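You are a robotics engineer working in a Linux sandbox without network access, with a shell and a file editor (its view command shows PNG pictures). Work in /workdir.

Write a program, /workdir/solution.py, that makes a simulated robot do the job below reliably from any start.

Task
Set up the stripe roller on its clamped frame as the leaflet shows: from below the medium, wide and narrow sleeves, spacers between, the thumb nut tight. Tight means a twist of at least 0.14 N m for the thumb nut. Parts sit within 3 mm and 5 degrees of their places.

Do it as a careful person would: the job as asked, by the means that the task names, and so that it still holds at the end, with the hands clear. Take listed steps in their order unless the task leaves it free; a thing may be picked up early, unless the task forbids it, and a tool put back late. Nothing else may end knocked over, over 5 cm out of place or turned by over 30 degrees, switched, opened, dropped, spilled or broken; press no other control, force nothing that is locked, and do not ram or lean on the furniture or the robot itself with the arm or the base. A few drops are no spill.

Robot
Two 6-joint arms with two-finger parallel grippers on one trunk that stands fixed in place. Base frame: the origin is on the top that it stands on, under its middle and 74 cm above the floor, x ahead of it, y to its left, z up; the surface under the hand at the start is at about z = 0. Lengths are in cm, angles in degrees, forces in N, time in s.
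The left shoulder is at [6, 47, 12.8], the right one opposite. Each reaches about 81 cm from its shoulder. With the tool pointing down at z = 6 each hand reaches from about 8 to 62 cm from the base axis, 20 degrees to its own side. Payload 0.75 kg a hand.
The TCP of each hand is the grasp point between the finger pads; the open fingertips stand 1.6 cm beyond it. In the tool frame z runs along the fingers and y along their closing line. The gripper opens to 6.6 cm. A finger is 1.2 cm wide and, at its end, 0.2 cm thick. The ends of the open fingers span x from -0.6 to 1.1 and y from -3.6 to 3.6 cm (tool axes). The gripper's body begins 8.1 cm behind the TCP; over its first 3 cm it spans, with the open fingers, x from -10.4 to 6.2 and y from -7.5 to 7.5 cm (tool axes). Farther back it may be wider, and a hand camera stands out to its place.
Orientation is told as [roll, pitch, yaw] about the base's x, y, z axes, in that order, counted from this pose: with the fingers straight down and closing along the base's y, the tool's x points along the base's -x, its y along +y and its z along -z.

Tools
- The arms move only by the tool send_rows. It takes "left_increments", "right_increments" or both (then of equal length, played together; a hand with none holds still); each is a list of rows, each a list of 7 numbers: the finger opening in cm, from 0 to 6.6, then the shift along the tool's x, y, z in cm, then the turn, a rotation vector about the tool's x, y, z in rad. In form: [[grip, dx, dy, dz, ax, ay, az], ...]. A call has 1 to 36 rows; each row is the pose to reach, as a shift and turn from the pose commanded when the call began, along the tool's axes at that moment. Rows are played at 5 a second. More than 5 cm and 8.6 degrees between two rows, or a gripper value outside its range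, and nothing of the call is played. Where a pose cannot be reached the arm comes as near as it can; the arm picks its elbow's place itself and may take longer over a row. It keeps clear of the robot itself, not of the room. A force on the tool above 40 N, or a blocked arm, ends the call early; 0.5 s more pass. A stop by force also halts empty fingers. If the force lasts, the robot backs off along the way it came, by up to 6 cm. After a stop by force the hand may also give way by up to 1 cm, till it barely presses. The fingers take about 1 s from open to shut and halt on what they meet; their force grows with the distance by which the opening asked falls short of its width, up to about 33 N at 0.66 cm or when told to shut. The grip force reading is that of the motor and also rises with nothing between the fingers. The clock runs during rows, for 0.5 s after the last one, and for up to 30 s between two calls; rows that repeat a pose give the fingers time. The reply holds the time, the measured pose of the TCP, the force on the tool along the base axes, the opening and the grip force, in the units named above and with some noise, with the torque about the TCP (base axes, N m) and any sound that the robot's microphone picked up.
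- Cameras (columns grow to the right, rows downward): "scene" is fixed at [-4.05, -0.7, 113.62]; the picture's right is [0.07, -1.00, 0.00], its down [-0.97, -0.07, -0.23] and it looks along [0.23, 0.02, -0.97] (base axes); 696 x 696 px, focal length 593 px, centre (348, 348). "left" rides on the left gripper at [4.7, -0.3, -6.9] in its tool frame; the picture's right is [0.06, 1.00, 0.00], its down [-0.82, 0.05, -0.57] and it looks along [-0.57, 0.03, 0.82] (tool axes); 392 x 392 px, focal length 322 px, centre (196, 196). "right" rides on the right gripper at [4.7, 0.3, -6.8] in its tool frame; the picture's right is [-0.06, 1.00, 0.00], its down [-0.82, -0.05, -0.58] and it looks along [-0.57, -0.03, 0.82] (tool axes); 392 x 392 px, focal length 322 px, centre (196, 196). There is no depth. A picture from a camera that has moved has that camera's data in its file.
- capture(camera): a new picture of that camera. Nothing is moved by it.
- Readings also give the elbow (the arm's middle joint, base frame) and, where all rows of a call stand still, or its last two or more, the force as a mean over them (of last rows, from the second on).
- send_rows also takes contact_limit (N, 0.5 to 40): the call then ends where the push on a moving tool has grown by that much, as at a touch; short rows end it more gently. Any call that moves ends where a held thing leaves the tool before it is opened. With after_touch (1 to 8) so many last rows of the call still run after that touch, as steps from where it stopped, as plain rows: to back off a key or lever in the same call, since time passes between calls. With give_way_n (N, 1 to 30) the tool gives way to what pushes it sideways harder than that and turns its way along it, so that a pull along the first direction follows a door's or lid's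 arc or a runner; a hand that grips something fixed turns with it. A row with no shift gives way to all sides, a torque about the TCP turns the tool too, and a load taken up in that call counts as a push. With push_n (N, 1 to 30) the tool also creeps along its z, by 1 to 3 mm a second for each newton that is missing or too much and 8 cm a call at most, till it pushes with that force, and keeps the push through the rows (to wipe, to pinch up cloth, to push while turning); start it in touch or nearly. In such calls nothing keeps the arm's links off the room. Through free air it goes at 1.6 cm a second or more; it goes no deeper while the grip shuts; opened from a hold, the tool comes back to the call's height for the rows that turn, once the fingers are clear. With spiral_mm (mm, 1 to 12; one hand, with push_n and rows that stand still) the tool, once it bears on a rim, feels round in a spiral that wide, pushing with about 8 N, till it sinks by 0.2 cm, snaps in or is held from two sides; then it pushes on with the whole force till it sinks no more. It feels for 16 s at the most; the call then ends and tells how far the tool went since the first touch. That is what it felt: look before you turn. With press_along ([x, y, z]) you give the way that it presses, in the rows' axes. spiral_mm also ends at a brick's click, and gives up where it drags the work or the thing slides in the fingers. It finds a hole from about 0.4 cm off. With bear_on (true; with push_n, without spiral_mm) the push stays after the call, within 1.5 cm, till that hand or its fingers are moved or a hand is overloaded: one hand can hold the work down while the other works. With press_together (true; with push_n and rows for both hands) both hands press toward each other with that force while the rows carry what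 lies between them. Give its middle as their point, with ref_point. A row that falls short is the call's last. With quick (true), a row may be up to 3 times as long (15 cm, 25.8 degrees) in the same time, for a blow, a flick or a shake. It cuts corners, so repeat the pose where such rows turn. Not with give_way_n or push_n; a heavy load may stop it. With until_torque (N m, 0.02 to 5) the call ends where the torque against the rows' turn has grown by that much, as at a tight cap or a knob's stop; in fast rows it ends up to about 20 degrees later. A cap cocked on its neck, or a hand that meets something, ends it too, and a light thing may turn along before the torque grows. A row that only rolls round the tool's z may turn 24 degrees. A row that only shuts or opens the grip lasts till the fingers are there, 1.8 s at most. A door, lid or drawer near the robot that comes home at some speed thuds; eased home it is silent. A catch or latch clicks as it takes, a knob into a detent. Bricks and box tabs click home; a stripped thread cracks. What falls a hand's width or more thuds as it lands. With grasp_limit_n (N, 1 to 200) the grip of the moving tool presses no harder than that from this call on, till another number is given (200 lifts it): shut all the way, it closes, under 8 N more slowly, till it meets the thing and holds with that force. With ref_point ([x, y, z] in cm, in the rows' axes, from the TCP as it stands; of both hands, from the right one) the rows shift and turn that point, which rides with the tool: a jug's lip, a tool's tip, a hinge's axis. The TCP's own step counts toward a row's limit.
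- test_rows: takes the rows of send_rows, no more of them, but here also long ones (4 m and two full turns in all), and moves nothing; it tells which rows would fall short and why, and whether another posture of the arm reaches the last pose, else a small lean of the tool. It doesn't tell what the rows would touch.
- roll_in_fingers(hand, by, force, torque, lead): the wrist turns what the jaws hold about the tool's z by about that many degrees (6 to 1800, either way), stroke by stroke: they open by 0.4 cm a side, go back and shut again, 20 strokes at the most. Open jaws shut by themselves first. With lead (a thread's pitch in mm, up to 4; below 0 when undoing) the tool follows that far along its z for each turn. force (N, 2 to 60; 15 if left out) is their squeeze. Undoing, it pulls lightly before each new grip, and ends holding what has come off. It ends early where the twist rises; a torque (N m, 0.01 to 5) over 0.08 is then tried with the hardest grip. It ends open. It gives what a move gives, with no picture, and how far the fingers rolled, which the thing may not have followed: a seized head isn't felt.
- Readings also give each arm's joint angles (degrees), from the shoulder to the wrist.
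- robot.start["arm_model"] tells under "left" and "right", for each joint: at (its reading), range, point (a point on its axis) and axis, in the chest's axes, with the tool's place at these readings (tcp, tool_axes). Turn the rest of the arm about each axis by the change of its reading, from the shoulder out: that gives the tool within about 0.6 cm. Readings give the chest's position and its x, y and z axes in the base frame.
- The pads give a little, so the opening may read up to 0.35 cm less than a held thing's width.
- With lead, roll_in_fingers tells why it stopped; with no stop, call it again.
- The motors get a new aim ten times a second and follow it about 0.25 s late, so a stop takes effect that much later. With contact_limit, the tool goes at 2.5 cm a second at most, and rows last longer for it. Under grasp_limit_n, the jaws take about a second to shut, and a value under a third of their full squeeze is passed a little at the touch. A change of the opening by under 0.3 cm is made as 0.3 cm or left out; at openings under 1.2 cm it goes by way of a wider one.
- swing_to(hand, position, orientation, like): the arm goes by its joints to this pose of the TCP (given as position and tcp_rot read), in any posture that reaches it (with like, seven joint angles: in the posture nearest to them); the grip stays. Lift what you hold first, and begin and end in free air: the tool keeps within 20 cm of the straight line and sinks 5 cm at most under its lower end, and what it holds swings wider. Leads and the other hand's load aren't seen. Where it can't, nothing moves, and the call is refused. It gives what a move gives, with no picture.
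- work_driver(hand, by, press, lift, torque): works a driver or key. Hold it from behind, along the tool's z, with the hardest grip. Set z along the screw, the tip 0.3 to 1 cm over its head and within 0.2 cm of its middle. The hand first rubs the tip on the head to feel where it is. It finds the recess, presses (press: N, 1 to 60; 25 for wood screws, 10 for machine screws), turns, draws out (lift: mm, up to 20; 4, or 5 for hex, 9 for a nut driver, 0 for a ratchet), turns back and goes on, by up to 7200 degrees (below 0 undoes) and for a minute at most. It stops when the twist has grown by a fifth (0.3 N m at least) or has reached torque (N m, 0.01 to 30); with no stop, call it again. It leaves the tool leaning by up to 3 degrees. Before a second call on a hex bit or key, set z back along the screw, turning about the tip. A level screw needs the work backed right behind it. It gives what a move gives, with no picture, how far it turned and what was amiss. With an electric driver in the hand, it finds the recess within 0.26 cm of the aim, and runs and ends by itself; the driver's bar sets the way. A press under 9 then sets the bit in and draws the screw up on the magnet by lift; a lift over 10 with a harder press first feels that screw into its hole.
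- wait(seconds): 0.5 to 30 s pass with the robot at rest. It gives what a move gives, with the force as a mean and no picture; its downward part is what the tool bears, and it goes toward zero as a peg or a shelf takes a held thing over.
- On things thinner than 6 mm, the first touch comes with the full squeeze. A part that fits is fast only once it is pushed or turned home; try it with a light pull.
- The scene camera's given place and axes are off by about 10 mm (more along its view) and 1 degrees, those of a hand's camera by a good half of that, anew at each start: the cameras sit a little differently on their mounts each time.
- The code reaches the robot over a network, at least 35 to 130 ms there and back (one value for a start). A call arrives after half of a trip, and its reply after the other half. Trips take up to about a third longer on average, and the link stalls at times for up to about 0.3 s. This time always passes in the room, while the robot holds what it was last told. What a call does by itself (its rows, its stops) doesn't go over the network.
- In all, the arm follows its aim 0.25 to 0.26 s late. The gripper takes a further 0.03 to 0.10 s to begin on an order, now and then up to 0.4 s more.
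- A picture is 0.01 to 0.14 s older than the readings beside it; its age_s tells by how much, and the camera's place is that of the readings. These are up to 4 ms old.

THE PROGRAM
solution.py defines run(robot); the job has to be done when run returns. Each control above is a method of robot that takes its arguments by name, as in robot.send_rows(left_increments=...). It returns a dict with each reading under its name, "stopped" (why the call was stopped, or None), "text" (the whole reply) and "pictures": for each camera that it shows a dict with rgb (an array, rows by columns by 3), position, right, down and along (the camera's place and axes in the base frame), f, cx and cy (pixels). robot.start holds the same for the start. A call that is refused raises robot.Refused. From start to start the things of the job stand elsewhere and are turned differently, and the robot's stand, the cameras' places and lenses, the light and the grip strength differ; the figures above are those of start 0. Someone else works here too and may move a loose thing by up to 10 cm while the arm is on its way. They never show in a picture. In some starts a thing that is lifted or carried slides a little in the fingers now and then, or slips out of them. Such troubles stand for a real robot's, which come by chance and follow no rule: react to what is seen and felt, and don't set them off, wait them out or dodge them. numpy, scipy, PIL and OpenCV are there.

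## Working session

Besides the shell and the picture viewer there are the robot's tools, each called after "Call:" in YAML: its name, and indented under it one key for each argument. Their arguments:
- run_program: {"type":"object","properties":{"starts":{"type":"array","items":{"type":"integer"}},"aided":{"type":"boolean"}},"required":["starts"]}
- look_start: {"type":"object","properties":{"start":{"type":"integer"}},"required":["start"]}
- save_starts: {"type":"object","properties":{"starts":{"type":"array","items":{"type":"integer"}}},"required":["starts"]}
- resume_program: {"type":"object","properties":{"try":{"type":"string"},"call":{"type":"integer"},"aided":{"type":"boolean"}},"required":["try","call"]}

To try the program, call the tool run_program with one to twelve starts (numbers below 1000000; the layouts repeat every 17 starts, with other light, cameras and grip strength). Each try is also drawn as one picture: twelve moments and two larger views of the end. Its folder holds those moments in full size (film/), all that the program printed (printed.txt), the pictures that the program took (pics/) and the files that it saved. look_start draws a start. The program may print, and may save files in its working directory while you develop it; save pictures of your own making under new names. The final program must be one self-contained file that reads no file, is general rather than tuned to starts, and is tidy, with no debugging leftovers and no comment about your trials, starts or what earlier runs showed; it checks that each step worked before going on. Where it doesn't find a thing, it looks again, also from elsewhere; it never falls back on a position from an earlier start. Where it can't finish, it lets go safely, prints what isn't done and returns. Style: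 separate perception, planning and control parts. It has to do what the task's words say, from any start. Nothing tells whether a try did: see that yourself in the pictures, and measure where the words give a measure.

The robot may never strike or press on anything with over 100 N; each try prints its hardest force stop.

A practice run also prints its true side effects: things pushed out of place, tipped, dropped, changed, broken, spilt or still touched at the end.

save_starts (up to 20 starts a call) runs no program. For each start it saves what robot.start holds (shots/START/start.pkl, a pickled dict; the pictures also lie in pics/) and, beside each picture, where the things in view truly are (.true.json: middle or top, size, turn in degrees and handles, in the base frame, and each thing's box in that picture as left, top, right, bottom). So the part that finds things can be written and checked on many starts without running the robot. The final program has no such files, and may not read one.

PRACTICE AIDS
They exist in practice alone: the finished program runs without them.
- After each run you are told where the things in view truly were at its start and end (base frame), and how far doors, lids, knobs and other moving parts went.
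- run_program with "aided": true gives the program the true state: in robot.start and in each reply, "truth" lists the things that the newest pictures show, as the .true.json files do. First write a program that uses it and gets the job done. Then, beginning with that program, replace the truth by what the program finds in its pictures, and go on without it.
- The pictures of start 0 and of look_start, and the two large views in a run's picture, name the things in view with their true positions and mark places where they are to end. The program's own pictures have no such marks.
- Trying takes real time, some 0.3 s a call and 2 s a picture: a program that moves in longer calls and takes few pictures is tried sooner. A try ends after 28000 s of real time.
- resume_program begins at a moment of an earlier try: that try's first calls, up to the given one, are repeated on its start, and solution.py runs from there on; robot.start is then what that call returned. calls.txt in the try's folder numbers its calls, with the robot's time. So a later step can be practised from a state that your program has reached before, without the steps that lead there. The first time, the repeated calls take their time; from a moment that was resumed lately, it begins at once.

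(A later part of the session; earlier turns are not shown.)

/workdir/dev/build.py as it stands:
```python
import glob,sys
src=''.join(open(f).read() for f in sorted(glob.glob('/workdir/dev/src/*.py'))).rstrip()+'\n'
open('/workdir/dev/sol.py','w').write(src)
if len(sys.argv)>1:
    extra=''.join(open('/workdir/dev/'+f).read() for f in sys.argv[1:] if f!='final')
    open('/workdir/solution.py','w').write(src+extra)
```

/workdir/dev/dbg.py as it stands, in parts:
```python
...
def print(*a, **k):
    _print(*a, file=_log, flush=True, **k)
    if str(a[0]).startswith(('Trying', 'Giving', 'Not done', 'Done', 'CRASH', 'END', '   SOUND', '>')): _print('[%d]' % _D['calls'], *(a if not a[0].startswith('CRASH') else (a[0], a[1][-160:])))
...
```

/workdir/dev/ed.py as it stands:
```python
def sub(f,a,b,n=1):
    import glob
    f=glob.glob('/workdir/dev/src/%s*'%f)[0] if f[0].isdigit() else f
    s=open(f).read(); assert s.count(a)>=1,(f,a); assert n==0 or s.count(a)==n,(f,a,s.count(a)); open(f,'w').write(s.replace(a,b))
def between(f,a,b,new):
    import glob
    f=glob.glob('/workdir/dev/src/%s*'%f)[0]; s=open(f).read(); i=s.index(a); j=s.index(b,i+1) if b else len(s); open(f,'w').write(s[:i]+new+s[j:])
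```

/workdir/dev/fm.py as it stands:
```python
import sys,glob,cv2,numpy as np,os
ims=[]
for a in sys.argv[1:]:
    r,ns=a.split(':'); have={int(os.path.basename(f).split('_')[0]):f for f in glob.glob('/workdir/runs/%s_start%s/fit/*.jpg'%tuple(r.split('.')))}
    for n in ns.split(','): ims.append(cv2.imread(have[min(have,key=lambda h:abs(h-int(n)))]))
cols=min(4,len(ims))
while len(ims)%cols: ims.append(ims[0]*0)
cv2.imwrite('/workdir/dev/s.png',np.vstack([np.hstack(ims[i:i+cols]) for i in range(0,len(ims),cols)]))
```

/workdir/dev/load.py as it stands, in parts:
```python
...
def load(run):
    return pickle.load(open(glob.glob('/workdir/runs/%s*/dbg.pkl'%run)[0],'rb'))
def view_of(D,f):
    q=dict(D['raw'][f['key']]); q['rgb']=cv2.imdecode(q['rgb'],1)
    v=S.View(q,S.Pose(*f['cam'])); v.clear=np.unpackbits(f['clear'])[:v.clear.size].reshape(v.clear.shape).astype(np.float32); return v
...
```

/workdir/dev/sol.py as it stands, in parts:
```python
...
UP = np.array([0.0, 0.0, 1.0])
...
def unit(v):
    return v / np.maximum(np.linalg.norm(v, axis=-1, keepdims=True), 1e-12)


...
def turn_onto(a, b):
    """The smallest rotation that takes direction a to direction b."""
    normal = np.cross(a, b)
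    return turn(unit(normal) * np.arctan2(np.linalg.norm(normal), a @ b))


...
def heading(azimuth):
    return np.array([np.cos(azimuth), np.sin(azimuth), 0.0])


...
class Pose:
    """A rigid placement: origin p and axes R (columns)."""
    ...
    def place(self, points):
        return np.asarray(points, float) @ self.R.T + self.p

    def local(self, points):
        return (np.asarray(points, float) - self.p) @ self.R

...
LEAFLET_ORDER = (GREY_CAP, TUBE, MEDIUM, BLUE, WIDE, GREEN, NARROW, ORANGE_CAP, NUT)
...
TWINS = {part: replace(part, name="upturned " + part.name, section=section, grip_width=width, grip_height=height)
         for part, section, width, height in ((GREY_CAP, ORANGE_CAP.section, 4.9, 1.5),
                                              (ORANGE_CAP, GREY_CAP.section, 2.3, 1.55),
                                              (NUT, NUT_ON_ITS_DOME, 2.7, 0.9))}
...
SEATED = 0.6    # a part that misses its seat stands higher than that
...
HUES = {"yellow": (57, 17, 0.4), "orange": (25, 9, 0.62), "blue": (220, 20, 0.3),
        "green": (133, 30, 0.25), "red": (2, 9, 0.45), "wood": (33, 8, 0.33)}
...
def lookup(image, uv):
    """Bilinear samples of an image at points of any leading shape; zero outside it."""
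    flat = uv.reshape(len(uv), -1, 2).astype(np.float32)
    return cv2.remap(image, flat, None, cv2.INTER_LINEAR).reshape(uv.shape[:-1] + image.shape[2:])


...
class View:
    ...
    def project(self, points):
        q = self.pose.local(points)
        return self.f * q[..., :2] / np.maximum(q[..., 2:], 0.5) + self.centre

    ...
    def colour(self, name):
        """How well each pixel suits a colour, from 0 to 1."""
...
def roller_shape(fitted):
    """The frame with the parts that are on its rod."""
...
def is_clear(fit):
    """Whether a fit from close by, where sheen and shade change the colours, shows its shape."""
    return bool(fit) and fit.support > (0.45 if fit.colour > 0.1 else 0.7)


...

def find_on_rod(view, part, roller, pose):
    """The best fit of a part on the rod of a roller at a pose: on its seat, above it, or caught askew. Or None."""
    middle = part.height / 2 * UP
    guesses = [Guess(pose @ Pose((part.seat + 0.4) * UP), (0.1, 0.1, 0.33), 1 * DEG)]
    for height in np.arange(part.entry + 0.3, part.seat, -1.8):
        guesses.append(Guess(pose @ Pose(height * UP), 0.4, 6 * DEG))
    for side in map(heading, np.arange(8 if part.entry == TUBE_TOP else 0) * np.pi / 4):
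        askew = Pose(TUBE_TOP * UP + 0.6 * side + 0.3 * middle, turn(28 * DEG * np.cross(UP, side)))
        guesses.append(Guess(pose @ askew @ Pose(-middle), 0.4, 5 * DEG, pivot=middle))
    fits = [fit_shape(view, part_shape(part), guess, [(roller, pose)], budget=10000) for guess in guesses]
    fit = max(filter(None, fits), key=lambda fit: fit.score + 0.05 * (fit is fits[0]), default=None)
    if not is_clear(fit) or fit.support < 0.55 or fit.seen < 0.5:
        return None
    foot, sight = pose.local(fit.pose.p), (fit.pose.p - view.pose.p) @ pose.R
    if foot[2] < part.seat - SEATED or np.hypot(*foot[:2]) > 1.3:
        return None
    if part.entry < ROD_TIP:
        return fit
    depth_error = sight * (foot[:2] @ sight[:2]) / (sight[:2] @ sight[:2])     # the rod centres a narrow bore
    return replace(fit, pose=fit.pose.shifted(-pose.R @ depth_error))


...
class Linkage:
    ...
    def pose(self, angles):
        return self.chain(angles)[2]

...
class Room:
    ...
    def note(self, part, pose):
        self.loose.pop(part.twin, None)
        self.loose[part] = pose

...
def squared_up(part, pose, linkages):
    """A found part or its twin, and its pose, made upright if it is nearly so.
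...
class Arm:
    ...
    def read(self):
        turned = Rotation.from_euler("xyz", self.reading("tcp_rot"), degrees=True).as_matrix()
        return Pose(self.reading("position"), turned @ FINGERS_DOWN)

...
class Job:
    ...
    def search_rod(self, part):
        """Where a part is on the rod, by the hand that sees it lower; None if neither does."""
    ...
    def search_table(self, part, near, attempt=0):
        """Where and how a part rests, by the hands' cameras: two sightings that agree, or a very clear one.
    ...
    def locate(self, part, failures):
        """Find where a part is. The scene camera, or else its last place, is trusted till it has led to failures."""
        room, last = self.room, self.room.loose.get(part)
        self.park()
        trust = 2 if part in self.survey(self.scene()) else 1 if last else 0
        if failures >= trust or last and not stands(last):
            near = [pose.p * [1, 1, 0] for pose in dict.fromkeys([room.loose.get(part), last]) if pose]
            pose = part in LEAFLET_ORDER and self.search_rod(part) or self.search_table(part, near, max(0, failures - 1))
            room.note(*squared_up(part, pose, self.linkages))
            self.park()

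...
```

```bash
cd /workdir/dev; cat load.py; cat t23.py; python3 fm.py 041.110:402 035.31:390 035.57:403 041.102:351 039.46:419 034.91:397 041.106:323 042.126:125
```

```text
import pickle,glob,numpy as np,cv2
import sol as S
def load(run):
    return pickle.load(open(glob.glob('/workdir/runs/%s*/dbg.pkl'%run)[0],'rb'))
def view_of(D,f):
    q=dict(D['raw'][f['key']]); q['rgb']=cv2.imdecode(q['rgb'],1)
    v=S.View(q,S.Pose(*f['cam'])); v.clear=np.unpackbits(f['clear'])[:v.clear.size].reshape(v.clear.shape).astype(np.float32); return v
def shape_of(d):
    s=S.Shape(); s.__dict__.update(d); return s
def screens_of(f): return [(shape_of(s),S.Pose(p,R)) for s,p,R in f['screens']]
def guess_of(f):
    g=f['guess']; return S.Guess(S.Pose(g[0],g[1]),*g[2:])
from load import *
from sol import *
import sol,os,re
np.set_printoptions(precision=2,suppress=True,linewidth=200)
parts={p.name:p for p in [*LEAFLET_ORDER,*TWINS]}
for run in sorted(glob.glob('/workdir/runs/03[4-8]_*')):
    if not os.path.exists(run+'/dbg.pkl'): continue
    D=pickle.load(open(run+'/dbg.pkl','rb')); n=0
    for f in D['strays'] or []:
        if f['who']!='find_stray' or not f['truth']: continue
        T=f['truth']['things'] if isinstance(f['truth'],dict) else f['truth']; part=parts[f['part']]
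        t=[t for t in T if all(w in t['name'] for w in part.name.split() if w!='upturned')]
        if not t: continue
        n+=1
        if n>9: break
        t=t[0]; r=find_stray(view_of(D,f),part,Pose(*f['frame']))
        tilt=r and angle_between(r.pose.axis,UP)/DEG
        if r and part not in LEAFLET_ORDER: tilt=180-tilt
        ok=r and np.linalg.norm(part.middle(r.pose)-t['centre'])<2.5 and (abs(tilt-t['tilt'])<12 or part not in TWINS and abs(180-tilt-t['tilt'])<12)
        print(os.path.basename(run),f['key'],part.name[:14],t['centre'],t['tilt'],'|',r and '%s %.0f s%.2f v%.2f'%(part.middle(r.pose),tilt,r.support,r.seen),'' if ok else '<<<<',flush=True)
```

View /workdir/dev/s.png

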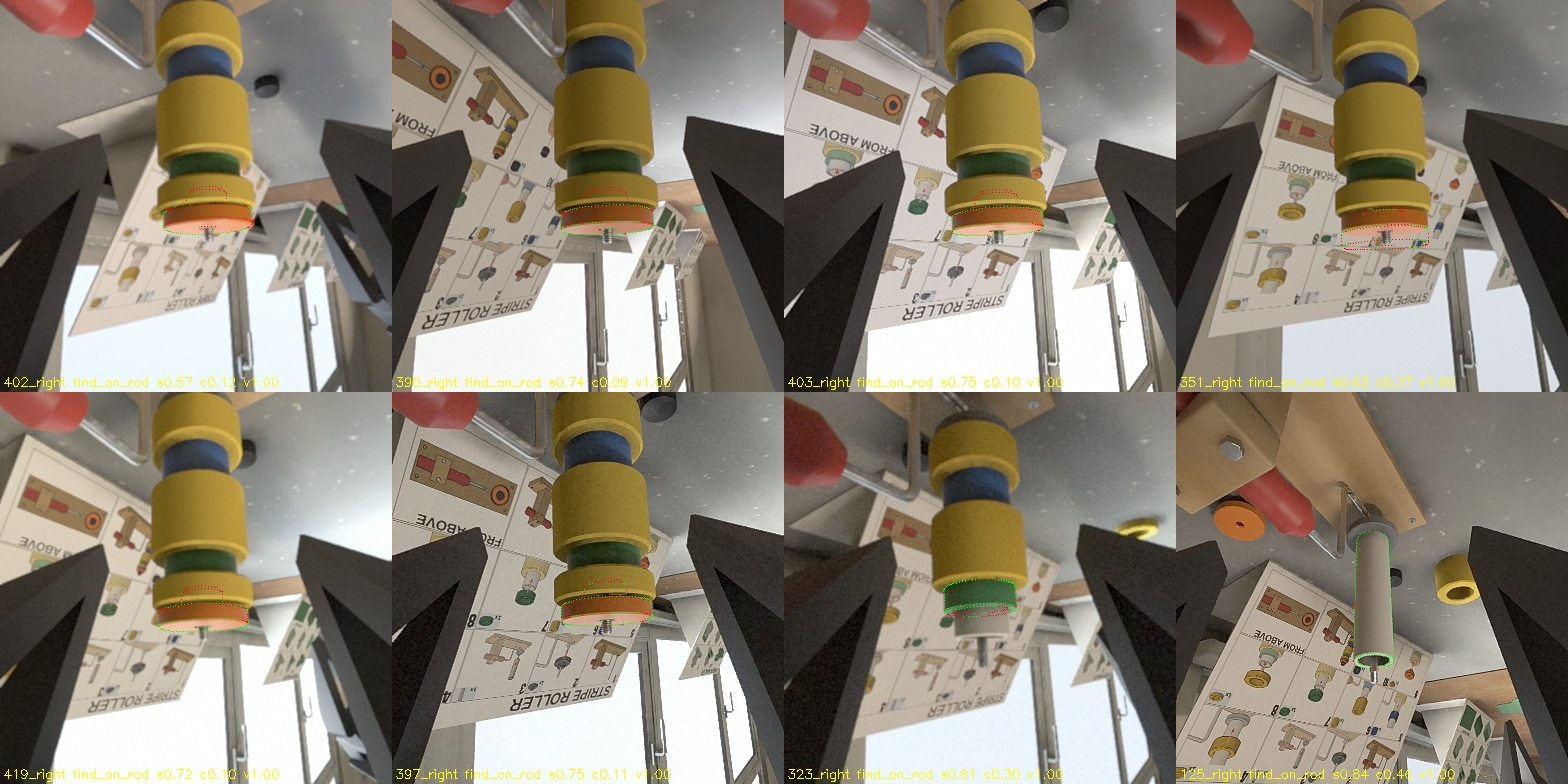

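```bash
cd /workdir/dev; python3 build.py >/dev/null; cat > t26.py <<'E'
from load import *
from sol import *
import sol,os,re,collections
np.set_printoptions(precision=2,suppress=True,linewidth=200)
parts={p.name:p for p in [*LEAFLET_ORDER,*TWINS]}
def wall(view,part,pose):
    eye=pose.local(view.pose.p); facing=np.arctan2(eye[1],eye[0])
    pts=np.array([part.radius*heading(facing+a)+part.waist*UP for a in np.linspace(-1,1,9)])
    return lookup(view.colour(part.colour),view.project(pose.place(pts))).mean()
rows=collections.defaultdict(list)
for run in sorted(glob.glob('/workdir/runs/03[3-9]_*')+glob.glob('/workdir/runs/04*')):
    if not os.path.exists(run+'/dbg.pkl'): continue
    D=pickle.load(open(run+'/dbg.pkl','rb')); log=open(run+'/log.txt').read()
    for f in D.get('strays') or []:
        if f['who']!='find_on_rod': continue
        m=re.search(r'fit %s find_on_rod s([\d.]+) c([\d.]+) v([\d.]+) \(array\((.*?)\), array\((.*?)\)\) \S+ (.*)'%f['key'],log)
        if not m: continue
        p,a=np.array(eval(m.group(4))),unit(np.array(eval(m.group(5))))
        part=parts[f['part']]
        rows[part.name].append((round(float(wall(view_of(D,f),part,Pose(p,turn_onto(UP,a)))),2),m.group(1),os.path.basename(run),f['key'],m.group(6)))
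for k,v in rows.items():
    print(k,len(v),np.percentile([x[0] for x in v],[10,50]))
    for x in sorted(v)[:5]: print('    ',x)
E
python3 t26.py
```

```text
grey end cap 41 [0.94 1.  ]
     (0.83, '0.77', '042_start126', '071_right', '[([35.5, -6.9, 5.3], 0)]')
     (0.89, '0.74', '042_start122', '082_right', '[([30.5, -2.0, 5.3], 0)]')
     (0.93, '0.79', '041_start106', '052_right', '[([25.5, -2.0, 5.3], 0)]')
     (0.93, '0.84', '041_start102', '055_right', '[([30.5, -2.0, 5.3], 0)]')
     (0.94, '0.88', '035_start34', '056_right', '[([30.5, -2.0, 5.3], 0)]')
core tube 43 [0.6  0.75]
     (0.47, '0.84', '042_start126', '125_right', '[([35.5, -7.0, 11.1], 0)]')
     (0.5, '0.79', '035_start31', '114_right', '[([30.5, -7.1, 11.1], 0)]')
     (0.55, '0.80', '042_start125', '120_right', '[([35.6, -2.0, 11.1], 0)]')
     (0.58, '0.83', '041_start108', '110_right', '[([35.5, -2.1, 11.1], 0)]')
     (0.6, '0.85', '042_start129', '111_right', '[([35.5, -7.0, 11.1], 0)]')
medium sleeve 37 [1. 1.]
     (0.97, '0.89', '039_start34', '171_right', '[([30.5, -2.1, 6.4], 0)]')
     (0.99, '0.87', '035_start46', '180_right', '[([30.5, -2.1, 6.4], 0)]')
     (1.0, '0.84', '042_start123', '156_left', '[([25.5, -2.0, 6.4], 0)]')
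     (1.0, '0.85', '035_start32', '200_left', '[([25.5, -7.1, 6.4], 0)]')
     (1.0, '0.85', '035_start38', '153_left', '[([25.4, -1.9, 6.4], 0)]')
blue spacer 42 [0.92 0.99]
     (0.0, '0.71', '042_start126', '203_right', '[([20.9, -28.6, 1.2], 0)]')
     (0.87, '0.90', '042_start120', '253_right', '[([30.4, -2.0, 8.8], 0)]')
     (0.89, '0.92', '042_start127', '219_right', '[([30.6, -2.0, 8.8], 0)]')
     (0.92, '0.81', '042_start124', '230_right', '[([25.7, -2.1, 8.8], 0)]')
     (0.92, '0.89', '035_start22', '204_right', '[([25.6, -1.9, 8.8], 0)]')
wide sleeve 42 [1. 1.]
     (0.97, '0.86', '041_start104', '261_right', '[([35.6, -2.0, 12.1], 0)]')
     (0.98, '0.91', '042_start122', '294_right', '[([31.2, -2.3, 18.4], 19)]')
     (0.98, '0.92', '042_start129', '286_right', '[([35.5, -7.0, 12.1], 0)]')
     (1.0, '0.65', '042_start122', '292_left', '[([31.2, -2.3, 18.4], 19)]')
     (1.0, '0.74', '042_start124', '267_right', '[([26.3, -2.2, 18.5], 21)]')
green spacer 41 [0.81 0.89]
     (0.69, '0.91', '042_start128', '382_right', '[([35.5, -2.0, 14.9], 0)]')
     (0.69, '0.91', '042_start129', '330_right', '[([35.4, -7.1, 14.9], 0)]')
     (0.72, '0.86', '042_start120', '361_right', '[([30.5, -1.9, 14.9], 0)]')
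     (0.79, '0.86', '034_start37', '348_right', '[([30.5, -2.0, 14.9], 0)]')
     (0.81, '0.85', '042_start127', '324_right', '[([30.6, -2.0, 14.9], 0)]')
narrow sleeve 39 [1. 1.]
     (0.22, '0.59', '042_start121', '438_right', '[([37.9, 34.5, 0.7], 0)]')
     (0.88, '0.90', '041_start105', '340_right', '[([30.4, -2.3, 17.2], 26)]')
     (0.97, '0.76', '041_start105', '374_right', '[([30.5, -1.9, 16.3], 0)]')
     (1.0, '0.74', '041_start105', '338_left', '[([30.4, -2.3, 17.2], 26)]')
     (1.0, '0.80', '034_start37', '393_left', '[([30.5, -1.9, 16.3], 0)]')
orange end cap 42 [0.69 0.98]
     (0.0, '0.63', '041_start102', '351_right', '[([30.6, -2.0, 17.0], 0)]')
     (0.57, '0.71', '035_start34', '408_right', '[([31.1, -1.0, 19.3], 144)]')
     (0.59, '0.68', '035_start34', '448_right', '[([31.1, -1.0, 19.3], 144)]')
     (0.65, '0.71', '035_start34', '421_right', '[([31.1, -1.0, 19.3], 144)]')
     (0.67, '0.69', '035_start34', '434_right', '[([31.1, -1.0, 19.3], 144)]')
thumb nut 59 [0.97 1.  ]
     (0.92, '0.70', '042_start123', '551_left', '[([25.5, -2.0, 19.0], 0)]')
     (0.93, '0.70', '042_start121', '613_right', '[([35.5, -2.0, 19.0], 0)]')
     (0.94, '0.84', '042_start126', '551_right', '[([35.5, -7.0, 19.1], 0)]')
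     (0.94, '0.85', '042_start123', '603_right', '[([25.5, -2.0, 18.9], 0)]')
     (0.96, '0.74', '041_start111', '530_left', '[([35.5, -2.0, 18.9], 0)]')
```

```bash
cd /workdir/dev; cat > e.py <<'E'
from ed import *
sub('40','''def find_on_rod(view, part, roller, pose):''','''def wall_colour(view, part, pose):
    """How well the side of a part that faces the camera has the part's colour."""
    eye = pose.local(view.pose.p)
    wall = part.radius * np.array([heading(np.arctan2(eye[1], eye[0]) + a) for a in np.linspace(-1, 1, 9)])
    return lookup(view.colour(part.colour), view.project(pose.place(wall + part.waist * UP))).mean()


def find_on_rod(view, part, roller, pose):''')
sub('40','''    fit = max(filter(None, fits), key=lambda fit: fit.score + 0.05 * (fit is fits[0]), default=None)
    if not is_clear(fit) or fit.support < 0.55 or fit.seen < 0.5:
        return None
''','''    coloured = [fit for fit in fits if fit and wall_colour(view, part, fit.pose) > 0.35]
    fit = max(coloured, key=lambda fit: fit.score + 0.05 * (fit is fits[0]), default=None)
    if not fit or fit.support < (0.5 if part.colour in HUES else 0.55) or fit.seen < 0.5:
        return None
''')
sub('70','''            pose = part in LEAFLET_ORDER and self.search_rod(part) or self.search_table(part, near, max(0, failures - 1))
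            room.note(*squared_up(part, pose, self.linkages))
''','''            on_rod = part in LEAFLET_ORDER and self.search_rod(part)
            room.note(*squared_up(part, on_rod or self.search_table(part, near, max(0, failures - 1)), self.linkages))
''')
E
python3 e.py; python3 build.py; python3 lint.py; cat > t27.py <<'E'
from load import *
from sol import *
import sol,os,re,sys
np.set_printoptions(precision=2,suppress=True,linewidth=200)
parts={p.name:p for p in [*LEAFLET_ORDER,*TWINS]}
runs=sorted(glob.glob('/workdir/runs/04[12]_*'))[int(sys.argv[1])::2]
for run in runs:
    if not os.path.exists(run+'/dbg.pkl'): continue
    D=pickle.load(open(run+'/dbg.pkl','rb')); log=open(run+'/log.txt').read()
    for f in D.get('strays') or []:
        if f['who']!='find_on_rod': continue
        part=parts[f['part']]; k=LEAFLET_ORDER.index(part); v=view_of(D,f); F=Pose(*f['frame'])
        T=f['truth']['things'] if isinstance(f['truth'],dict) else f['truth']
        t=[(t['centre'],t['tilt']) for t in T if all(w in t['name'] for w in part.name.split())]
        r=find_on_rod(v,part,roller_shape(LEAFLET_ORDER[:k]),F)
        dz=r and F.local(r.pose.p)[2]-part.seat
        print('POS',os.path.basename(run),f['key'],part.name,r and 's%.2f w%.2f dz %.2f'%(r.support,wall_colour(v,part,r.pose),dz),t,'' if r and abs(dz)<0.45 else '<<<',flush=True)
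        if r and abs(dz)<0.45 and k<8:
            n=LEAFLET_ORDER[k+1]; r=find_on_rod(v,n,roller_shape(LEAFLET_ORDER[:k+1]),F)
            print('NEG',os.path.basename(run),f['key'],n.name,r and 's%.2f w%.2f dz %.2f <<<'%(r.support,wall_colour(v,n,r.pose),F.local(r.pose.p)[2]-n.seat),flush=True)
E
export OMP_NUM_THREADS=1; (timeout 560 python3 t27.py 0 > t27_0.txt 2>&1 & timeout 560 python3 t27.py 1 > t27_1.txt 2>&1; wait); cat t27_?.txt | wc -l; grep -h '<<<' t27_?.txt
```

```text
unused top []
unused methods []
unknown attrs {'__dict__'}
long [] lines 2437
473
POS 041_start104 373_left orange end cap None [([47.4, -8.4, 1.1], 0)] <<<
POS 041_start104 375_right orange end cap None [([47.4, -8.4, 1.1], 0)] <<<
POS 042_start120 106_left core tube s0.86 w1.00 dz 1.48 [([31.1, -2.2, 12.2], 3)] <<<
POS 042_start120 108_right core tube s0.84 w0.63 dz 1.51 [([31.1, -2.2, 12.2], 3)] <<<
POS 042_start120 280_left wide sleeve None [([28.3, 21.0, 2.1], 0)] <<<
POS 042_start120 282_right wide sleeve None [([28.3, 21.0, 2.1], 0)] <<<
POS 042_start120 382_left narrow sleeve None [([31.0, 16.0, 0.7], 0)] <<<
POS 042_start120 535_left thumb nut s0.74 w1.00 dz 0.62 [([30.5, -2.0, 19.3], 0)] <<<
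POS 042_start120 537_right thumb nut s0.81 w1.00 dz 0.62 [([30.5, -2.0, 19.3], 0)] <<<
POS 042_start122 126_left core tube s0.79 w1.00 dz 0.50 [([30.5, -1.9, 11.1], 0)] <<<
POS 042_start122 148_left medium sleeve None [([23.4, 4.6, 1.3], 0)] <<<
POS 042_start122 150_right medium sleeve None [([23.4, 4.6, 1.3], 0)] <<<
POS 042_start122 292_left wide sleeve s0.65 w1.00 dz 6.63 [([31.2, -2.3, 18.4], 19)] <<<
POS 042_start122 294_right wide sleeve s0.91 w0.98 dz 6.39 [([31.2, -2.3, 18.4], 19)] <<<
POS 042_start122 439_left orange end cap None [([19.0, 1.5, 1.1], 0)] <<<
POS 042_start122 441_right orange end cap None [([19.0, 1.5, 1.1], 0)] <<<
POS 042_start122 553_left thumb nut s0.83 w1.00 dz 0.70 [([30.5, -2.0, 19.4], 0)] <<<
POS 042_start122 555_right thumb nut s0.88 w1.00 dz 0.69 [([30.5, -2.0, 19.4], 0)] <<<
POS 042_start124 139_left medium sleeve None [([23.0, 5.5, 1.3], 0)] <<<
POS 042_start124 141_right medium sleeve None [([23.0, 5.5, 1.3], 0)] <<<
POS 042_start124 265_left wide sleeve s0.76 w1.00 dz 6.54 [([26.3, -2.2, 18.5], 21)] <<<
POS 042_start124 267_right wide sleeve s0.74 w1.00 dz 6.39 [([26.3, -2.2, 18.5], 21)] <<<
POS 042_start124 364_left narrow sleeve None [([24.6, 20.0, 0.7], 0)] <<<
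POS 042_start124 366_right narrow sleeve None [([24.6, 20.0, 0.7], 0)] <<<
POS 042_start124 388_left narrow sleeve s0.51 w0.73 dz -0.53 [([25.0, 20.2, 0.7], 0)] <<<
POS 042_start124 390_right narrow sleeve None [([25.0, 20.2, 0.7], 0)] <<<
POS 042_start124 548_left thumb nut s0.79 w1.00 dz 0.74 [([25.5, -2.0, 19.4], 0)] <<<
POS 042_start124 550_right thumb nut s0.78 w1.00 dz 0.71 [([25.5, -2.0, 19.4], 0)] <<<
POS 042_start126 201_left blue spacer None [([20.9, -28.6, 1.2], 0)] <<<
POS 042_start126 203_right blue spacer None [([20.9, -28.6, 1.2], 0)] <<<
POS 042_start126 212_left blue spacer None [([20.9, -28.6, 1.2], 0)] <<<
POS 042_start126 214_right blue spacer None [([20.9, -28.6, 1.2], 0)] <<<
POS 042_start126 409_left orange end cap None [([49.9, -6.4, 1.3], 20)] <<<
POS 042_start126 411_right orange end cap None [([49.9, -6.4, 1.3], 20)] <<<
POS 042_start128 034_left grey end cap None [([22.3, 9.4, 1.1], 0)] <<<
POS 042_start128 036_right grey end cap None [([22.3, 9.4, 1.1], 0)] <<<
POS 042_start128 218_left blue spacer s0.79 w1.00 dz 9.09 [([36.3, -1.7, 17.5], 36)] <<<
POS 042_start128 220_right blue spacer s0.78 w1.00 dz 8.91 [([36.3, -1.7, 17.5], 36)] <<<
POS 042_start128 286_left wide sleeve None [([41.4, 14.8, 2.1], 0)] <<<
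POS 042_start128 288_right wide sleeve None [([41.4, 14.8, 2.1], 0)] <<<
POS 042_start128 552_left thumb nut s0.81 w1.00 dz 0.46 [([35.5, -2.0, 19.3], 0)] <<<
POS 042_start128 554_right thumb nut s0.77 w1.00 dz 0.51 [([35.5, -2.0, 19.3], 0)] <<<
POS 041_start105 338_left narrow sleeve s0.74 w1.00 dz 1.21 [([30.4, -2.3, 17.2], 26)] <<<
POS 041_start105 340_right narrow sleeve s0.90 w0.89 dz 1.06 [([30.4, -2.3, 17.2], 26)] <<<
POS 041_start109 037_left grey end cap None [([62.6, 2.3, 1.7], 142)] <<<
POS 041_start109 039_right grey end cap None [] <<<
POS 042_start121 034_left grey end cap None [([32.4, 18.5, 1.1], 0)] <<<
POS 042_start121 036_right grey end cap None [([32.4, 18.5, 1.1], 0)] <<<
POS 042_start121 283_left wide sleeve None [([29.1, 10.1, 2.1], 0)] <<<
POS 042_start121 285_right wide sleeve None [([29.1, 10.1, 2.1], 0)] <<<
POS 042_start121 379_left green spacer s0.79 w1.00 dz 2.33 [([36.1, -2.0, 17.1], 37)] <<<
POS 042_start121 381_right green spacer s0.76 w1.00 dz 2.49 [([36.1, -2.0, 17.1], 37)] <<<
POS 042_start121 436_left narrow sleeve None [([37.9, 34.5, 0.7], 0)] <<<
POS 042_start121 438_right narrow sleeve None [([37.9, 34.5, 0.7], 0)] <<<
POS 042_start121 497_left thumb nut None [([28.3, -10.4, 0.8], 0)] <<<
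POS 042_start121 499_right thumb nut None [([28.3, -10.4, 0.8], 0)] <<<
POS 042_start123 104_left core tube s0.76 w0.98 dz 0.56 [([25.5, -2.0, 11.1], 0)] <<<
POS 042_start123 222_left wide sleeve None [([19.0, 12.1, 2.1], 0)] <<<
POS 042_start123 224_right wide sleeve None [([19.0, 12.1, 2.1], 0)] <<<
POS 042_start123 293_left green spacer None [([6.8, -14.1, 1.9], 43)] <<<
POS 042_start123 295_right green spacer None [([6.8, -14.1, 1.9], 43)] <<<
POS 042_start123 357_left narrow sleeve None [([22.6, 30.0, 0.7], 0)] <<<
POS 042_start123 359_right narrow sleeve None [([22.6, 30.0, 0.7], 0)] <<<
POS 042_start125 145_left medium sleeve None [([17.5, 16.7, 1.3], 0)] <<<
POS 042_start125 147_right medium sleeve None [([17.5, 16.7, 1.3], 0)] <<<
POS 042_start125 215_left blue spacer None [([26.8, 3.1, 2.1], 90)] <<<
POS 042_start125 217_right blue spacer None [([26.8, 3.1, 2.1], 90)] <<<
POS 042_start125 271_left blue spacer None [] <<<
POS 042_start125 273_right blue spacer None [] <<<
POS 042_start125 595_left thumb nut s0.81 w1.00 dz 0.48 [([35.5, -2.0, 19.2], 0)] <<<
POS 042_start127 217_left blue spacer s0.96 w1.00 dz 0.55 [([30.6, -2.0, 8.8], 0)] <<<
NEG 042_start127 219_right wide sleeve s0.54 w0.44 dz 6.43 <<<
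POS 042_start127 241_left wide sleeve None [([26.5, 5.0, 2.8], 163)] <<<
POS 042_start127 243_right wide sleeve None [([26.5, 5.0, 2.8], 163)] <<<
POS 042_start127 381_left orange end cap None [([42.7, -16.6, 1.1], 180)] <<<
POS 042_start127 383_right orange end cap None [([42.7, -16.6, 1.1], 180)] <<<
POS 042_start127 536_left thumb nut s0.89 w1.00 dz 0.63 [([30.5, -2.0, 19.3], 0)] <<<
POS 042_start127 538_right thumb nut s0.76 w1.00 dz 0.58 [([30.5, -2.0, 19.3], 0)] <<<
POS 042_start129 133_left medium sleeve None [([25.0, 11.3, 1.3], 0)] <<<
POS 042_start129 135_right medium sleeve None [([25.0, 11.3, 1.3], 0)] <<<
POS 042_start129 406_left orange end cap None [([15.7, 3.4, 1.1], 180)] <<<
POS 042_start129 408_right orange end cap None [([15.7, 3.4, 1.1], 180)] <<<
POS 042_start129 533_left thumb nut s0.75 w1.00 dz 0.69 [([35.5, -7.0, 19.4], 0)] <<<
POS 042_start129 535_right thumb nut s0.84 w1.00 dz 0.75 [([35.5, -7.0, 19.4], 0)] <<<
```

```bash
cd /workdir/dev; cat > e.py <<'E'
from ed import *
sub('40','''    coloured = [fit for fit in fits if fit and wall_colour(view, part, fit.pose) > 0.35]
    fit = max(coloured, key=lambda fit: fit.score + 0.05 * (fit is fits[0]), default=None)
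    if not fit or fit.support < (0.5 if part.colour in HUES else 0.55) or fit.seen < 0.5:
        return None
''','''    shown = [fit for fit in fits if fit and fit.support + 0.3 * wall_colour(view, part, fit.pose) > 0.8]
    fit = max(shown, key=lambda fit: fit.score + 0.05 * (fit is fits[0]), default=None)
    if not fit or fit.support < 0.55 or fit.seen < 0.5:
        return None
''')
sub('40','foot[2] < part.seat - SEATED or','foot[2] < part.seat - 0.45 or')
E
python3 e.py; python3 build.py; python3 lint.py; cp t27_0.txt a.txt; cat t27_1.txt >> a.txt; sed -i "s#/workdir/runs/04\[12\]_\*#/workdir/runs/04[12]_*#" t27.py
export OMP_NUM_THREADS=1; (timeout 570 python3 t27.py 0 > t27_0.txt 2>&1 & timeout 570 python3 t27.py 1 > t27_1.txt 2>&1; wait); cat t27_?.txt > b.txt; wc -l b.txt; diff a.txt b.txt; grep POS b.txt | grep ' w[01]' | awk '{for(i=1;i<=NF;i++){if($i~/^s0/)s=substr($i,2); if($i~/^w[01]/)w=substr($i,2)}; print s+0.3*w,$0}' | sort -n | head -5
```

```text
unused top []
unused methods []
unknown attrs {'__dict__'}
long [] lines 2437
472 b.txt
128,129c128
< POS 042_start120 384_right narrow sleeve s0.54 w0.62 dz -0.42 [([31.0, 16.0, 0.7], 0)] 
< NEG 042_start120 384_right orange end cap None
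---
> POS 042_start120 384_right narrow sleeve None [([31.0, 16.0, 0.7], 0)] <<<
183c182
< POS 042_start124 388_left narrow sleeve s0.51 w0.73 dz -0.53 [([25.0, 20.2, 0.7], 0)] <<<
---
> POS 042_start124 388_left narrow sleeve None [([25.0, 20.2, 0.7], 0)] <<<
431c430
< NEG 042_start127 219_right wide sleeve s0.54 w0.44 dz 6.43 <<<
---
> NEG 042_start127 219_right wide sleeve None
0.87 POS 041_start110 402_right orange end cap s0.57 w1.00 dz -0.06 [([30.5, -2.0, 17.0], 0)] 
0.9 POS 041_start102 351_right orange end cap s0.60 w1.00 dz -0.08 [([30.6, -2.0, 17.0], 0)] 
0.95 POS 042_start122 292_left wide sleeve s0.65 w1.00 dz 6.63 [([31.2, -2.3, 18.4], 19)] <<<
0.95 POS 042_start123 635_left thumb nut s0.65 w1.00 dz 0.14 [([25.5, -2.0, 18.9], 0)] 
0.957 POS 042_start122 649_left thumb nut s0.66 w0.99 dz 0.09 [([30.5, -2.0, 18.9], 0)] 
```

```bash
cd /workdir/dev; cat > t28.py <<'E'
from load import *
from sol import *
import sol,os,re,sys
parts={p.name:p for p in [*LEAFLET_ORDER,*TWINS]}
def wall(view,part,pose,A,up):
    eye=pose.local(view.pose.p); facing=np.arctan2(eye[1],eye[0])
    pts=np.array([part.radius*heading(facing+a)+(part.waist+up)*UP for a in np.linspace(-A,A,9)])
    return round(float(lookup(view.colour(part.colour),view.project(pose.place(pts))).mean()),2)
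old=sol.wall_colour
for run,key in [('042_start120','384_right'),('042_start124','388_left'),('042_start124','390_right'),('042_start121','438_right'),('042_start123','357_left'),('042_start123','359_right'),('041_start110','402_right'),('041_start102','351_right')]:
    D=load(run); f=[f for f in D['strays'] if f['key']==key][0]; part=parts[f['part']]; k=LEAFLET_ORDER.index(part); v=view_of(D,f); F=Pose(*f['frame'])
    got=[]
    def w(view,part,pose): got.append(pose); return old(view,part,pose)
    sol.wall_colour=w
    find_on_rod(v,part,roller_shape(LEAFLET_ORDER[:k]),F)
    print(run,key,part.name)
    for A,up in [(1,0),(.6,0),(.6,.25),(1,.25)]: print('   ',A,up,[wall(v,part,p,A,up) for p in got])
E
python3 t28.py
```

```text
042_start120 384_right narrow sleeve
    1 0 [0.12, 0.09, 0.62, 0.0, 0.01, 0.01, 0.01, 0.09, 0.59, 0.08, 0.0]
    0.6 0 [0.0, 0.0, 0.55, 0.03, 0.0, 0.0, 0.0, 0.13, 0.68, 0.0, 0.0]
    0.6 0.25 [0.0, 0.0, 0.14, 0.02, 0.01, 0.02, 0.07, 0.2, 0.47, 0.0, 0.0]
    1 0.25 [0.17, 0.11, 0.34, 0.0, 0.01, 0.0, 0.0, 0.11, 0.36, 0.1, 0.0]
042_start124 388_left narrow sleeve
    1 0 [0.0, 0.03, 0.73, 0.03, 0.0, 0.55, 0.0, 0.0, 0.09, 0.0, 0.02]
    0.6 0 [0.0, 0.0, 0.67, 0.01, 0.0, 0.62, 0.0, 0.0, 0.05, 0.01, 0.0]
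    0.6 0.25 [0.0, 0.05, 0.03, 0.02, 0.0, 0.26, 0.0, 0.0, 0.03, 0.0, 0.0]
    1 0.25 [0.0, 0.0, 0.32, 0.02, 0.0, 0.28, 0.0, 0.0, 0.0, 0.0, 0.0]
042_start124 390_right narrow sleeve
    1 0 [0.0, 0.04, 0.25, 0.28, 0.08, 0.01, 0.04, 0.02, 0.0, 0.0, 0.0]
    0.6 0 [0.0, 0.04, 0.0, 0.12, 0.2, 0.07, 0.01, 0.0, 0.0, 0.0, 0.0]
    0.6 0.25 [0.0, 0.06, 0.0, 0.12, 0.2, 0.08, 0.0, 0.0, 0.0, 0.0, 0.09]
    1 0.25 [0.0, 0.02, 0.11, 0.32, 0.13, 0.08, 0.07, 0.02, 0.0, 0.0, 0.03]
042_start121 438_right narrow sleeve
    1 0 [0.0, 0.04, 0.22, 0.0, 0.04, 0.07, 0.08, 0.24, 0.0, 0.05, 0.11]
    0.6 0 [0.0, 0.07, 0.0, 0.02, 0.01, 0.0, 0.0, 0.11, 0.0, 0.0, 0.0]
    0.6 0.25 [0.0, 0.0, 0.0, 0.0, 0.0, 0.0, 0.0, 0.04, 0.0, 0.0, 0.0]
    1 0.25 [0.0, 0.09, 0.16, 0.0, 0.02, 0.0, 0.07, 0.22, 0.06, 0.0, 0.11]
042_start123 357_left narrow sleeve
    1 0 [0.0, 0.0, 0.26, 0.0, 0.0, 0.0, 0.04, 0.02, 0.0, 0.0, 0.0]
    0.6 0 [0.0, 0.0, 0.0, 0.0, 0.0, 0.0, 0.0, 0.0, 0.0, 0.0, 0.0]
    0.6 0.25 [0.0, 0.0, 0.0, 0.0, 0.01, 0.0, 0.0, 0.0, 0.0, 0.0, 0.0]
    1 0.25 [0.02, 0.0, 0.13, 0.0, 0.0, 0.0, 0.0, 0.0, 0.02, 0.0, 0.0]
042_start123 359_right narrow sleeve
    1 0 [0.08, 0.12, 0.18, 0.11, 0.07, 0.12, 0.14, 0.33, 0.96, 0.02, 0.06]
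    0.6 0 [0.0, 0.08, 0.07, 0.13, 0.09, 0.1, 0.09, 0.21, 1.0, 0.01, 0.11]
    0.6 0.25 [0.0, 0.13, 0.0, 0.13, 0.19, 0.13, 0.01, 0.11, 0.48, 0.0, 0.11]
    1 0.25 [0.12, 0.22, 0.12, 0.13, 0.21, 0.28, 0.13, 0.28, 0.54, 0.03, 0.01]
041_start110 402_right orange end cap
    1 0 [1.0, 0.0, 0.0]
    0.6 0 [1.0, 0.0, 0.0]
    0.6 0.25 [1.0, 0.0, 0.0]
    1 0.25 [1.0, 0.0, 0.0]
041_start102 351_right orange end cap
    1 0 [1.0, 0.0, 0.0]
    0.6 0 [1.0, 0.0, 0.0]
    0.6 0.25 [1.0, 0.0, 0.0]
    1 0.25 [1.0, 0.0, 0.0]
```

```bash
cd /workdir/dev; cat > e.py <<'E'
from ed import *
sub('40','''np.linspace(-1, 1, 9)])
    return lookup(view.colour(part.colour), view.project(pose.place(wall + part.waist * UP))).mean()''','''np.linspace(-0.8, 0.8, 9)])
    return lookup(view.colour(part.colour), view.project(pose.place(wall + (part.waist + 0.25) * UP))).mean()''')
E
python3 e.py; python3 build.py; python3 lint.py; sed -i 's/round(float(wall(view_of/round(float(wall_colour(view_of/' t26.py; python3 t26.py; python3 build.py dbg.py ex3.py; cat ex3.py
```

```text
unused top []
unused methods []
unknown attrs {'__dict__'}
long [] lines 2437
grey end cap 41 [0.98 1.  ]
     (0.97, '0.77', '042_start126', '071_right', '[([35.5, -6.9, 5.3], 0)]')
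     (0.97, '0.79', '041_start106', '052_right', '[([25.5, -2.0, 5.3], 0)]')
     (0.97, '0.83', '035_start32', '094_right', '[([25.5, -7.0, 5.3], 0)]')
     (0.97, '0.88', '039_start34', '054_right', '[([30.5, -2.0, 5.3], 0)]')
     (0.98, '0.83', '035_start38', '058_right', '[([25.5, -2.0, 5.3], 0)]')
core tube 43 [0.62 0.78]
     (0.45, '0.84', '042_start126', '125_right', '[([35.5, -7.0, 11.1], 0)]')
     (0.51, '0.79', '035_start31', '114_right', '[([30.5, -7.1, 11.1], 0)]')
     (0.55, '0.80', '042_start125', '120_right', '[([35.6, -2.0, 11.1], 0)]')
     (0.61, '0.83', '041_start108', '110_right', '[([35.5, -2.1, 11.1], 0)]')
     (0.62, '0.84', '042_start120', '108_right', '[([31.1, -2.2, 12.2], 3)]')
medium sleeve 37 [1. 1.]
     (0.99, '0.87', '035_start46', '180_right', '[([30.5, -2.1, 6.4], 0)]')
     (0.99, '0.87', '039_start46', '172_right', '[([30.5, -2.0, 6.4], 0)]')
     (0.99, '0.89', '039_start34', '171_right', '[([30.5, -2.1, 6.4], 0)]')
     (1.0, '0.84', '042_start123', '156_left', '[([25.5, -2.0, 6.4], 0)]')
     (1.0, '0.85', '035_start32', '200_left', '[([25.5, -7.1, 6.4], 0)]')
blue spacer 42 [1. 1.]
     (0.0, '0.71', '042_start126', '203_right', '[([20.9, -28.6, 1.2], 0)]')
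     (0.93, '0.90', '042_start120', '253_right', '[([30.4, -2.0, 8.8], 0)]')
     (1.0, '0.77', '035_start46', '224_right', '[([30.6, -2.1, 8.8], 0)]')
     (1.0, '0.77', '041_start110', '238_right', '[([30.6, -2.0, 8.8], 0)]')
     (1.0, '0.78', '041_start105', '214_right', '[([30.5, -1.9, 8.8], 0)]')
wide sleeve 42 [1. 1.]
     (1.0, '0.65', '042_start122', '292_left', '[([31.2, -2.3, 18.4], 19)]')
     (1.0, '0.74', '042_start124', '267_right', '[([26.3, -2.2, 18.5], 21)]')
     (1.0, '0.76', '041_start110', '278_right', '[([30.6, -1.9, 12.1], 0)]')
     (1.0, '0.76', '042_start124', '265_left', '[([26.3, -2.2, 18.5], 21)]')
     (1.0, '0.78', '034_start37', '295_left', '[([30.6, -2.0, 12.1], 0)]')
green spacer 41 [0.89 1.  ]
     (0.82, '0.91', '042_start128', '382_right', '[([35.5, -2.0, 14.9], 0)]')
     (0.83, '0.91', '042_start129', '330_right', '[([35.4, -7.1, 14.9], 0)]')
     (0.85, '0.78', '035_start32', '336_right', '[([25.4, -7.0, 14.9], 0)]')
     (0.86, '0.86', '042_start120', '361_right', '[([30.5, -1.9, 14.9], 0)]')
     (0.89, '0.83', '042_start122', '370_right', '[([30.5, -1.9, 14.9], 0)]')
narrow sleeve 39 [1. 1.]
     (0.15, '0.59', '042_start121', '438_right', '[([37.9, 34.5, 0.7], 0)]')
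     (0.92, '0.90', '041_start105', '340_right', '[([30.4, -2.3, 17.2], 26)]')
     (1.0, '0.74', '041_start105', '338_left', '[([30.4, -2.3, 17.2], 26)]')
     (1.0, '0.76', '041_start105', '374_right', '[([30.5, -1.9, 16.3], 0)]')
     (1.0, '0.80', '034_start37', '393_left', '[([30.5, -1.9, 16.3], 0)]')
orange end cap 42 [0.82 1.  ]
     (0.0, '0.63', '041_start102', '351_right', '[([30.6, -2.0, 17.0], 0)]')
     (0.69, '0.68', '035_start34', '448_right', '[([31.1, -1.0, 19.3], 144)]')
     (0.72, '0.71', '035_start34', '421_right', '[([31.1, -1.0, 19.3], 144)]')
     (0.77, '0.71', '035_start34', '408_right', '[([31.1, -1.0, 19.3], 144)]')
     (0.8, '0.69', '035_start34', '434_right', '[([31.1, -1.0, 19.3], 144)]')
thumb nut 59 [0.99 1.  ]
     (0.77, '0.84', '042_start126', '551_right', '[([35.5, -7.0, 19.1], 0)]')
     (0.86, '0.70', '042_start121', '613_right', '[([35.5, -2.0, 19.0], 0)]')
     (0.93, '0.74', '041_start111', '530_left', '[([35.5, -2.0, 18.9], 0)]')
     (0.93, '0.86', '042_start129', '614_left', '[([35.5, -7.0, 18.9], 0)]')
     (0.95, '0.73', '041_start104', '573_left', '[([35.5, -2.0, 18.9], 0)]')

# dev experiment: faults put into the real job
_F = dict(rng=None, todo=None)
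@_wrap(Job, 'get_ready')
def _(old, self, *a):
    s = self.link.robot.start; rng = _F['rng'] = np.random.default_rng(int(abs(s['left_position'][0]) * 1000 + abs(s['right_position'][1]) * 77))
    k = rng.permutation(9); kinds = ['drop', 'drop', 'perch', 'seat']
    _F['todo'] = {LEAFLET_ORDER[i]: kind for i, kind in zip(k, kinds)}; _F['nut'] = int(rng.integers(1, 7))
    return old(self, *a)
def _lose(job, arm, what):
    part = arm.load[0]; at = arm.held.p; arm.set_grip(OPEN) if what == 'perch' else None; arm.grip = 1.0; arm.send([arm.aim] * 5) if what == 'drop' else None
    job.link.picture('scene'); print('>' + what.upper(), part.name, 'from', at.round(0), _truth(part.name)); raise Trouble('injected')
@_wrap(Job, 'travel')
def _(old, self, arm, goal, *a, **k):
    if arm.load and _F['todo'].get(arm.load[0]) == 'drop' and np.linalg.norm(goal.p - arm.tool.p) > 12 and goal.p[2] > 15:
        del _F['todo'][arm.load[0]]
        way = route(Space(arm.linkage, self.obstacles(arm), arm.width, arm.load), arm.tool, goal); n = _F['rng'].integers(3, max(4, len(way) - 2))
        arm.follow(way[:n]); arm.grip = OPEN; arm.follow(way[n:n + 2]); _lose(self, arm, 'drop')
    return old(self, arm, goal, *a, **k)
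@_wrap(Job, 'line_up')
def _(old, self, arm, height, tol):
    r = old(self, arm, height, tol); part = arm.load[0]
    if tol < 0.1 and _F['todo'].get(part) == 'perch':
        del _F['todo'][part]
        arm.settle(r.shifted([0.3 * (part.entry < ROD_TIP), 0, -0.2]), 0.1, 0.2); _lose(self, arm, 'perch')
    return r
@_wrap(Job, 'check_seat')
def _(old, self, arm, part):
    if _F['todo'].get(part) == 'seat':
        del _F['todo'][part]; raise Trouble('injected seat doubt ' + part.name)
    return old(self, arm, part)
@_wrap(Job, 'regrip_nut')
def _(old, self, *a):
    _F['nut'] -= 1
    if _F['nut'] == 0: raise Trouble('injected nut trouble')
    return old(self, *a)
```

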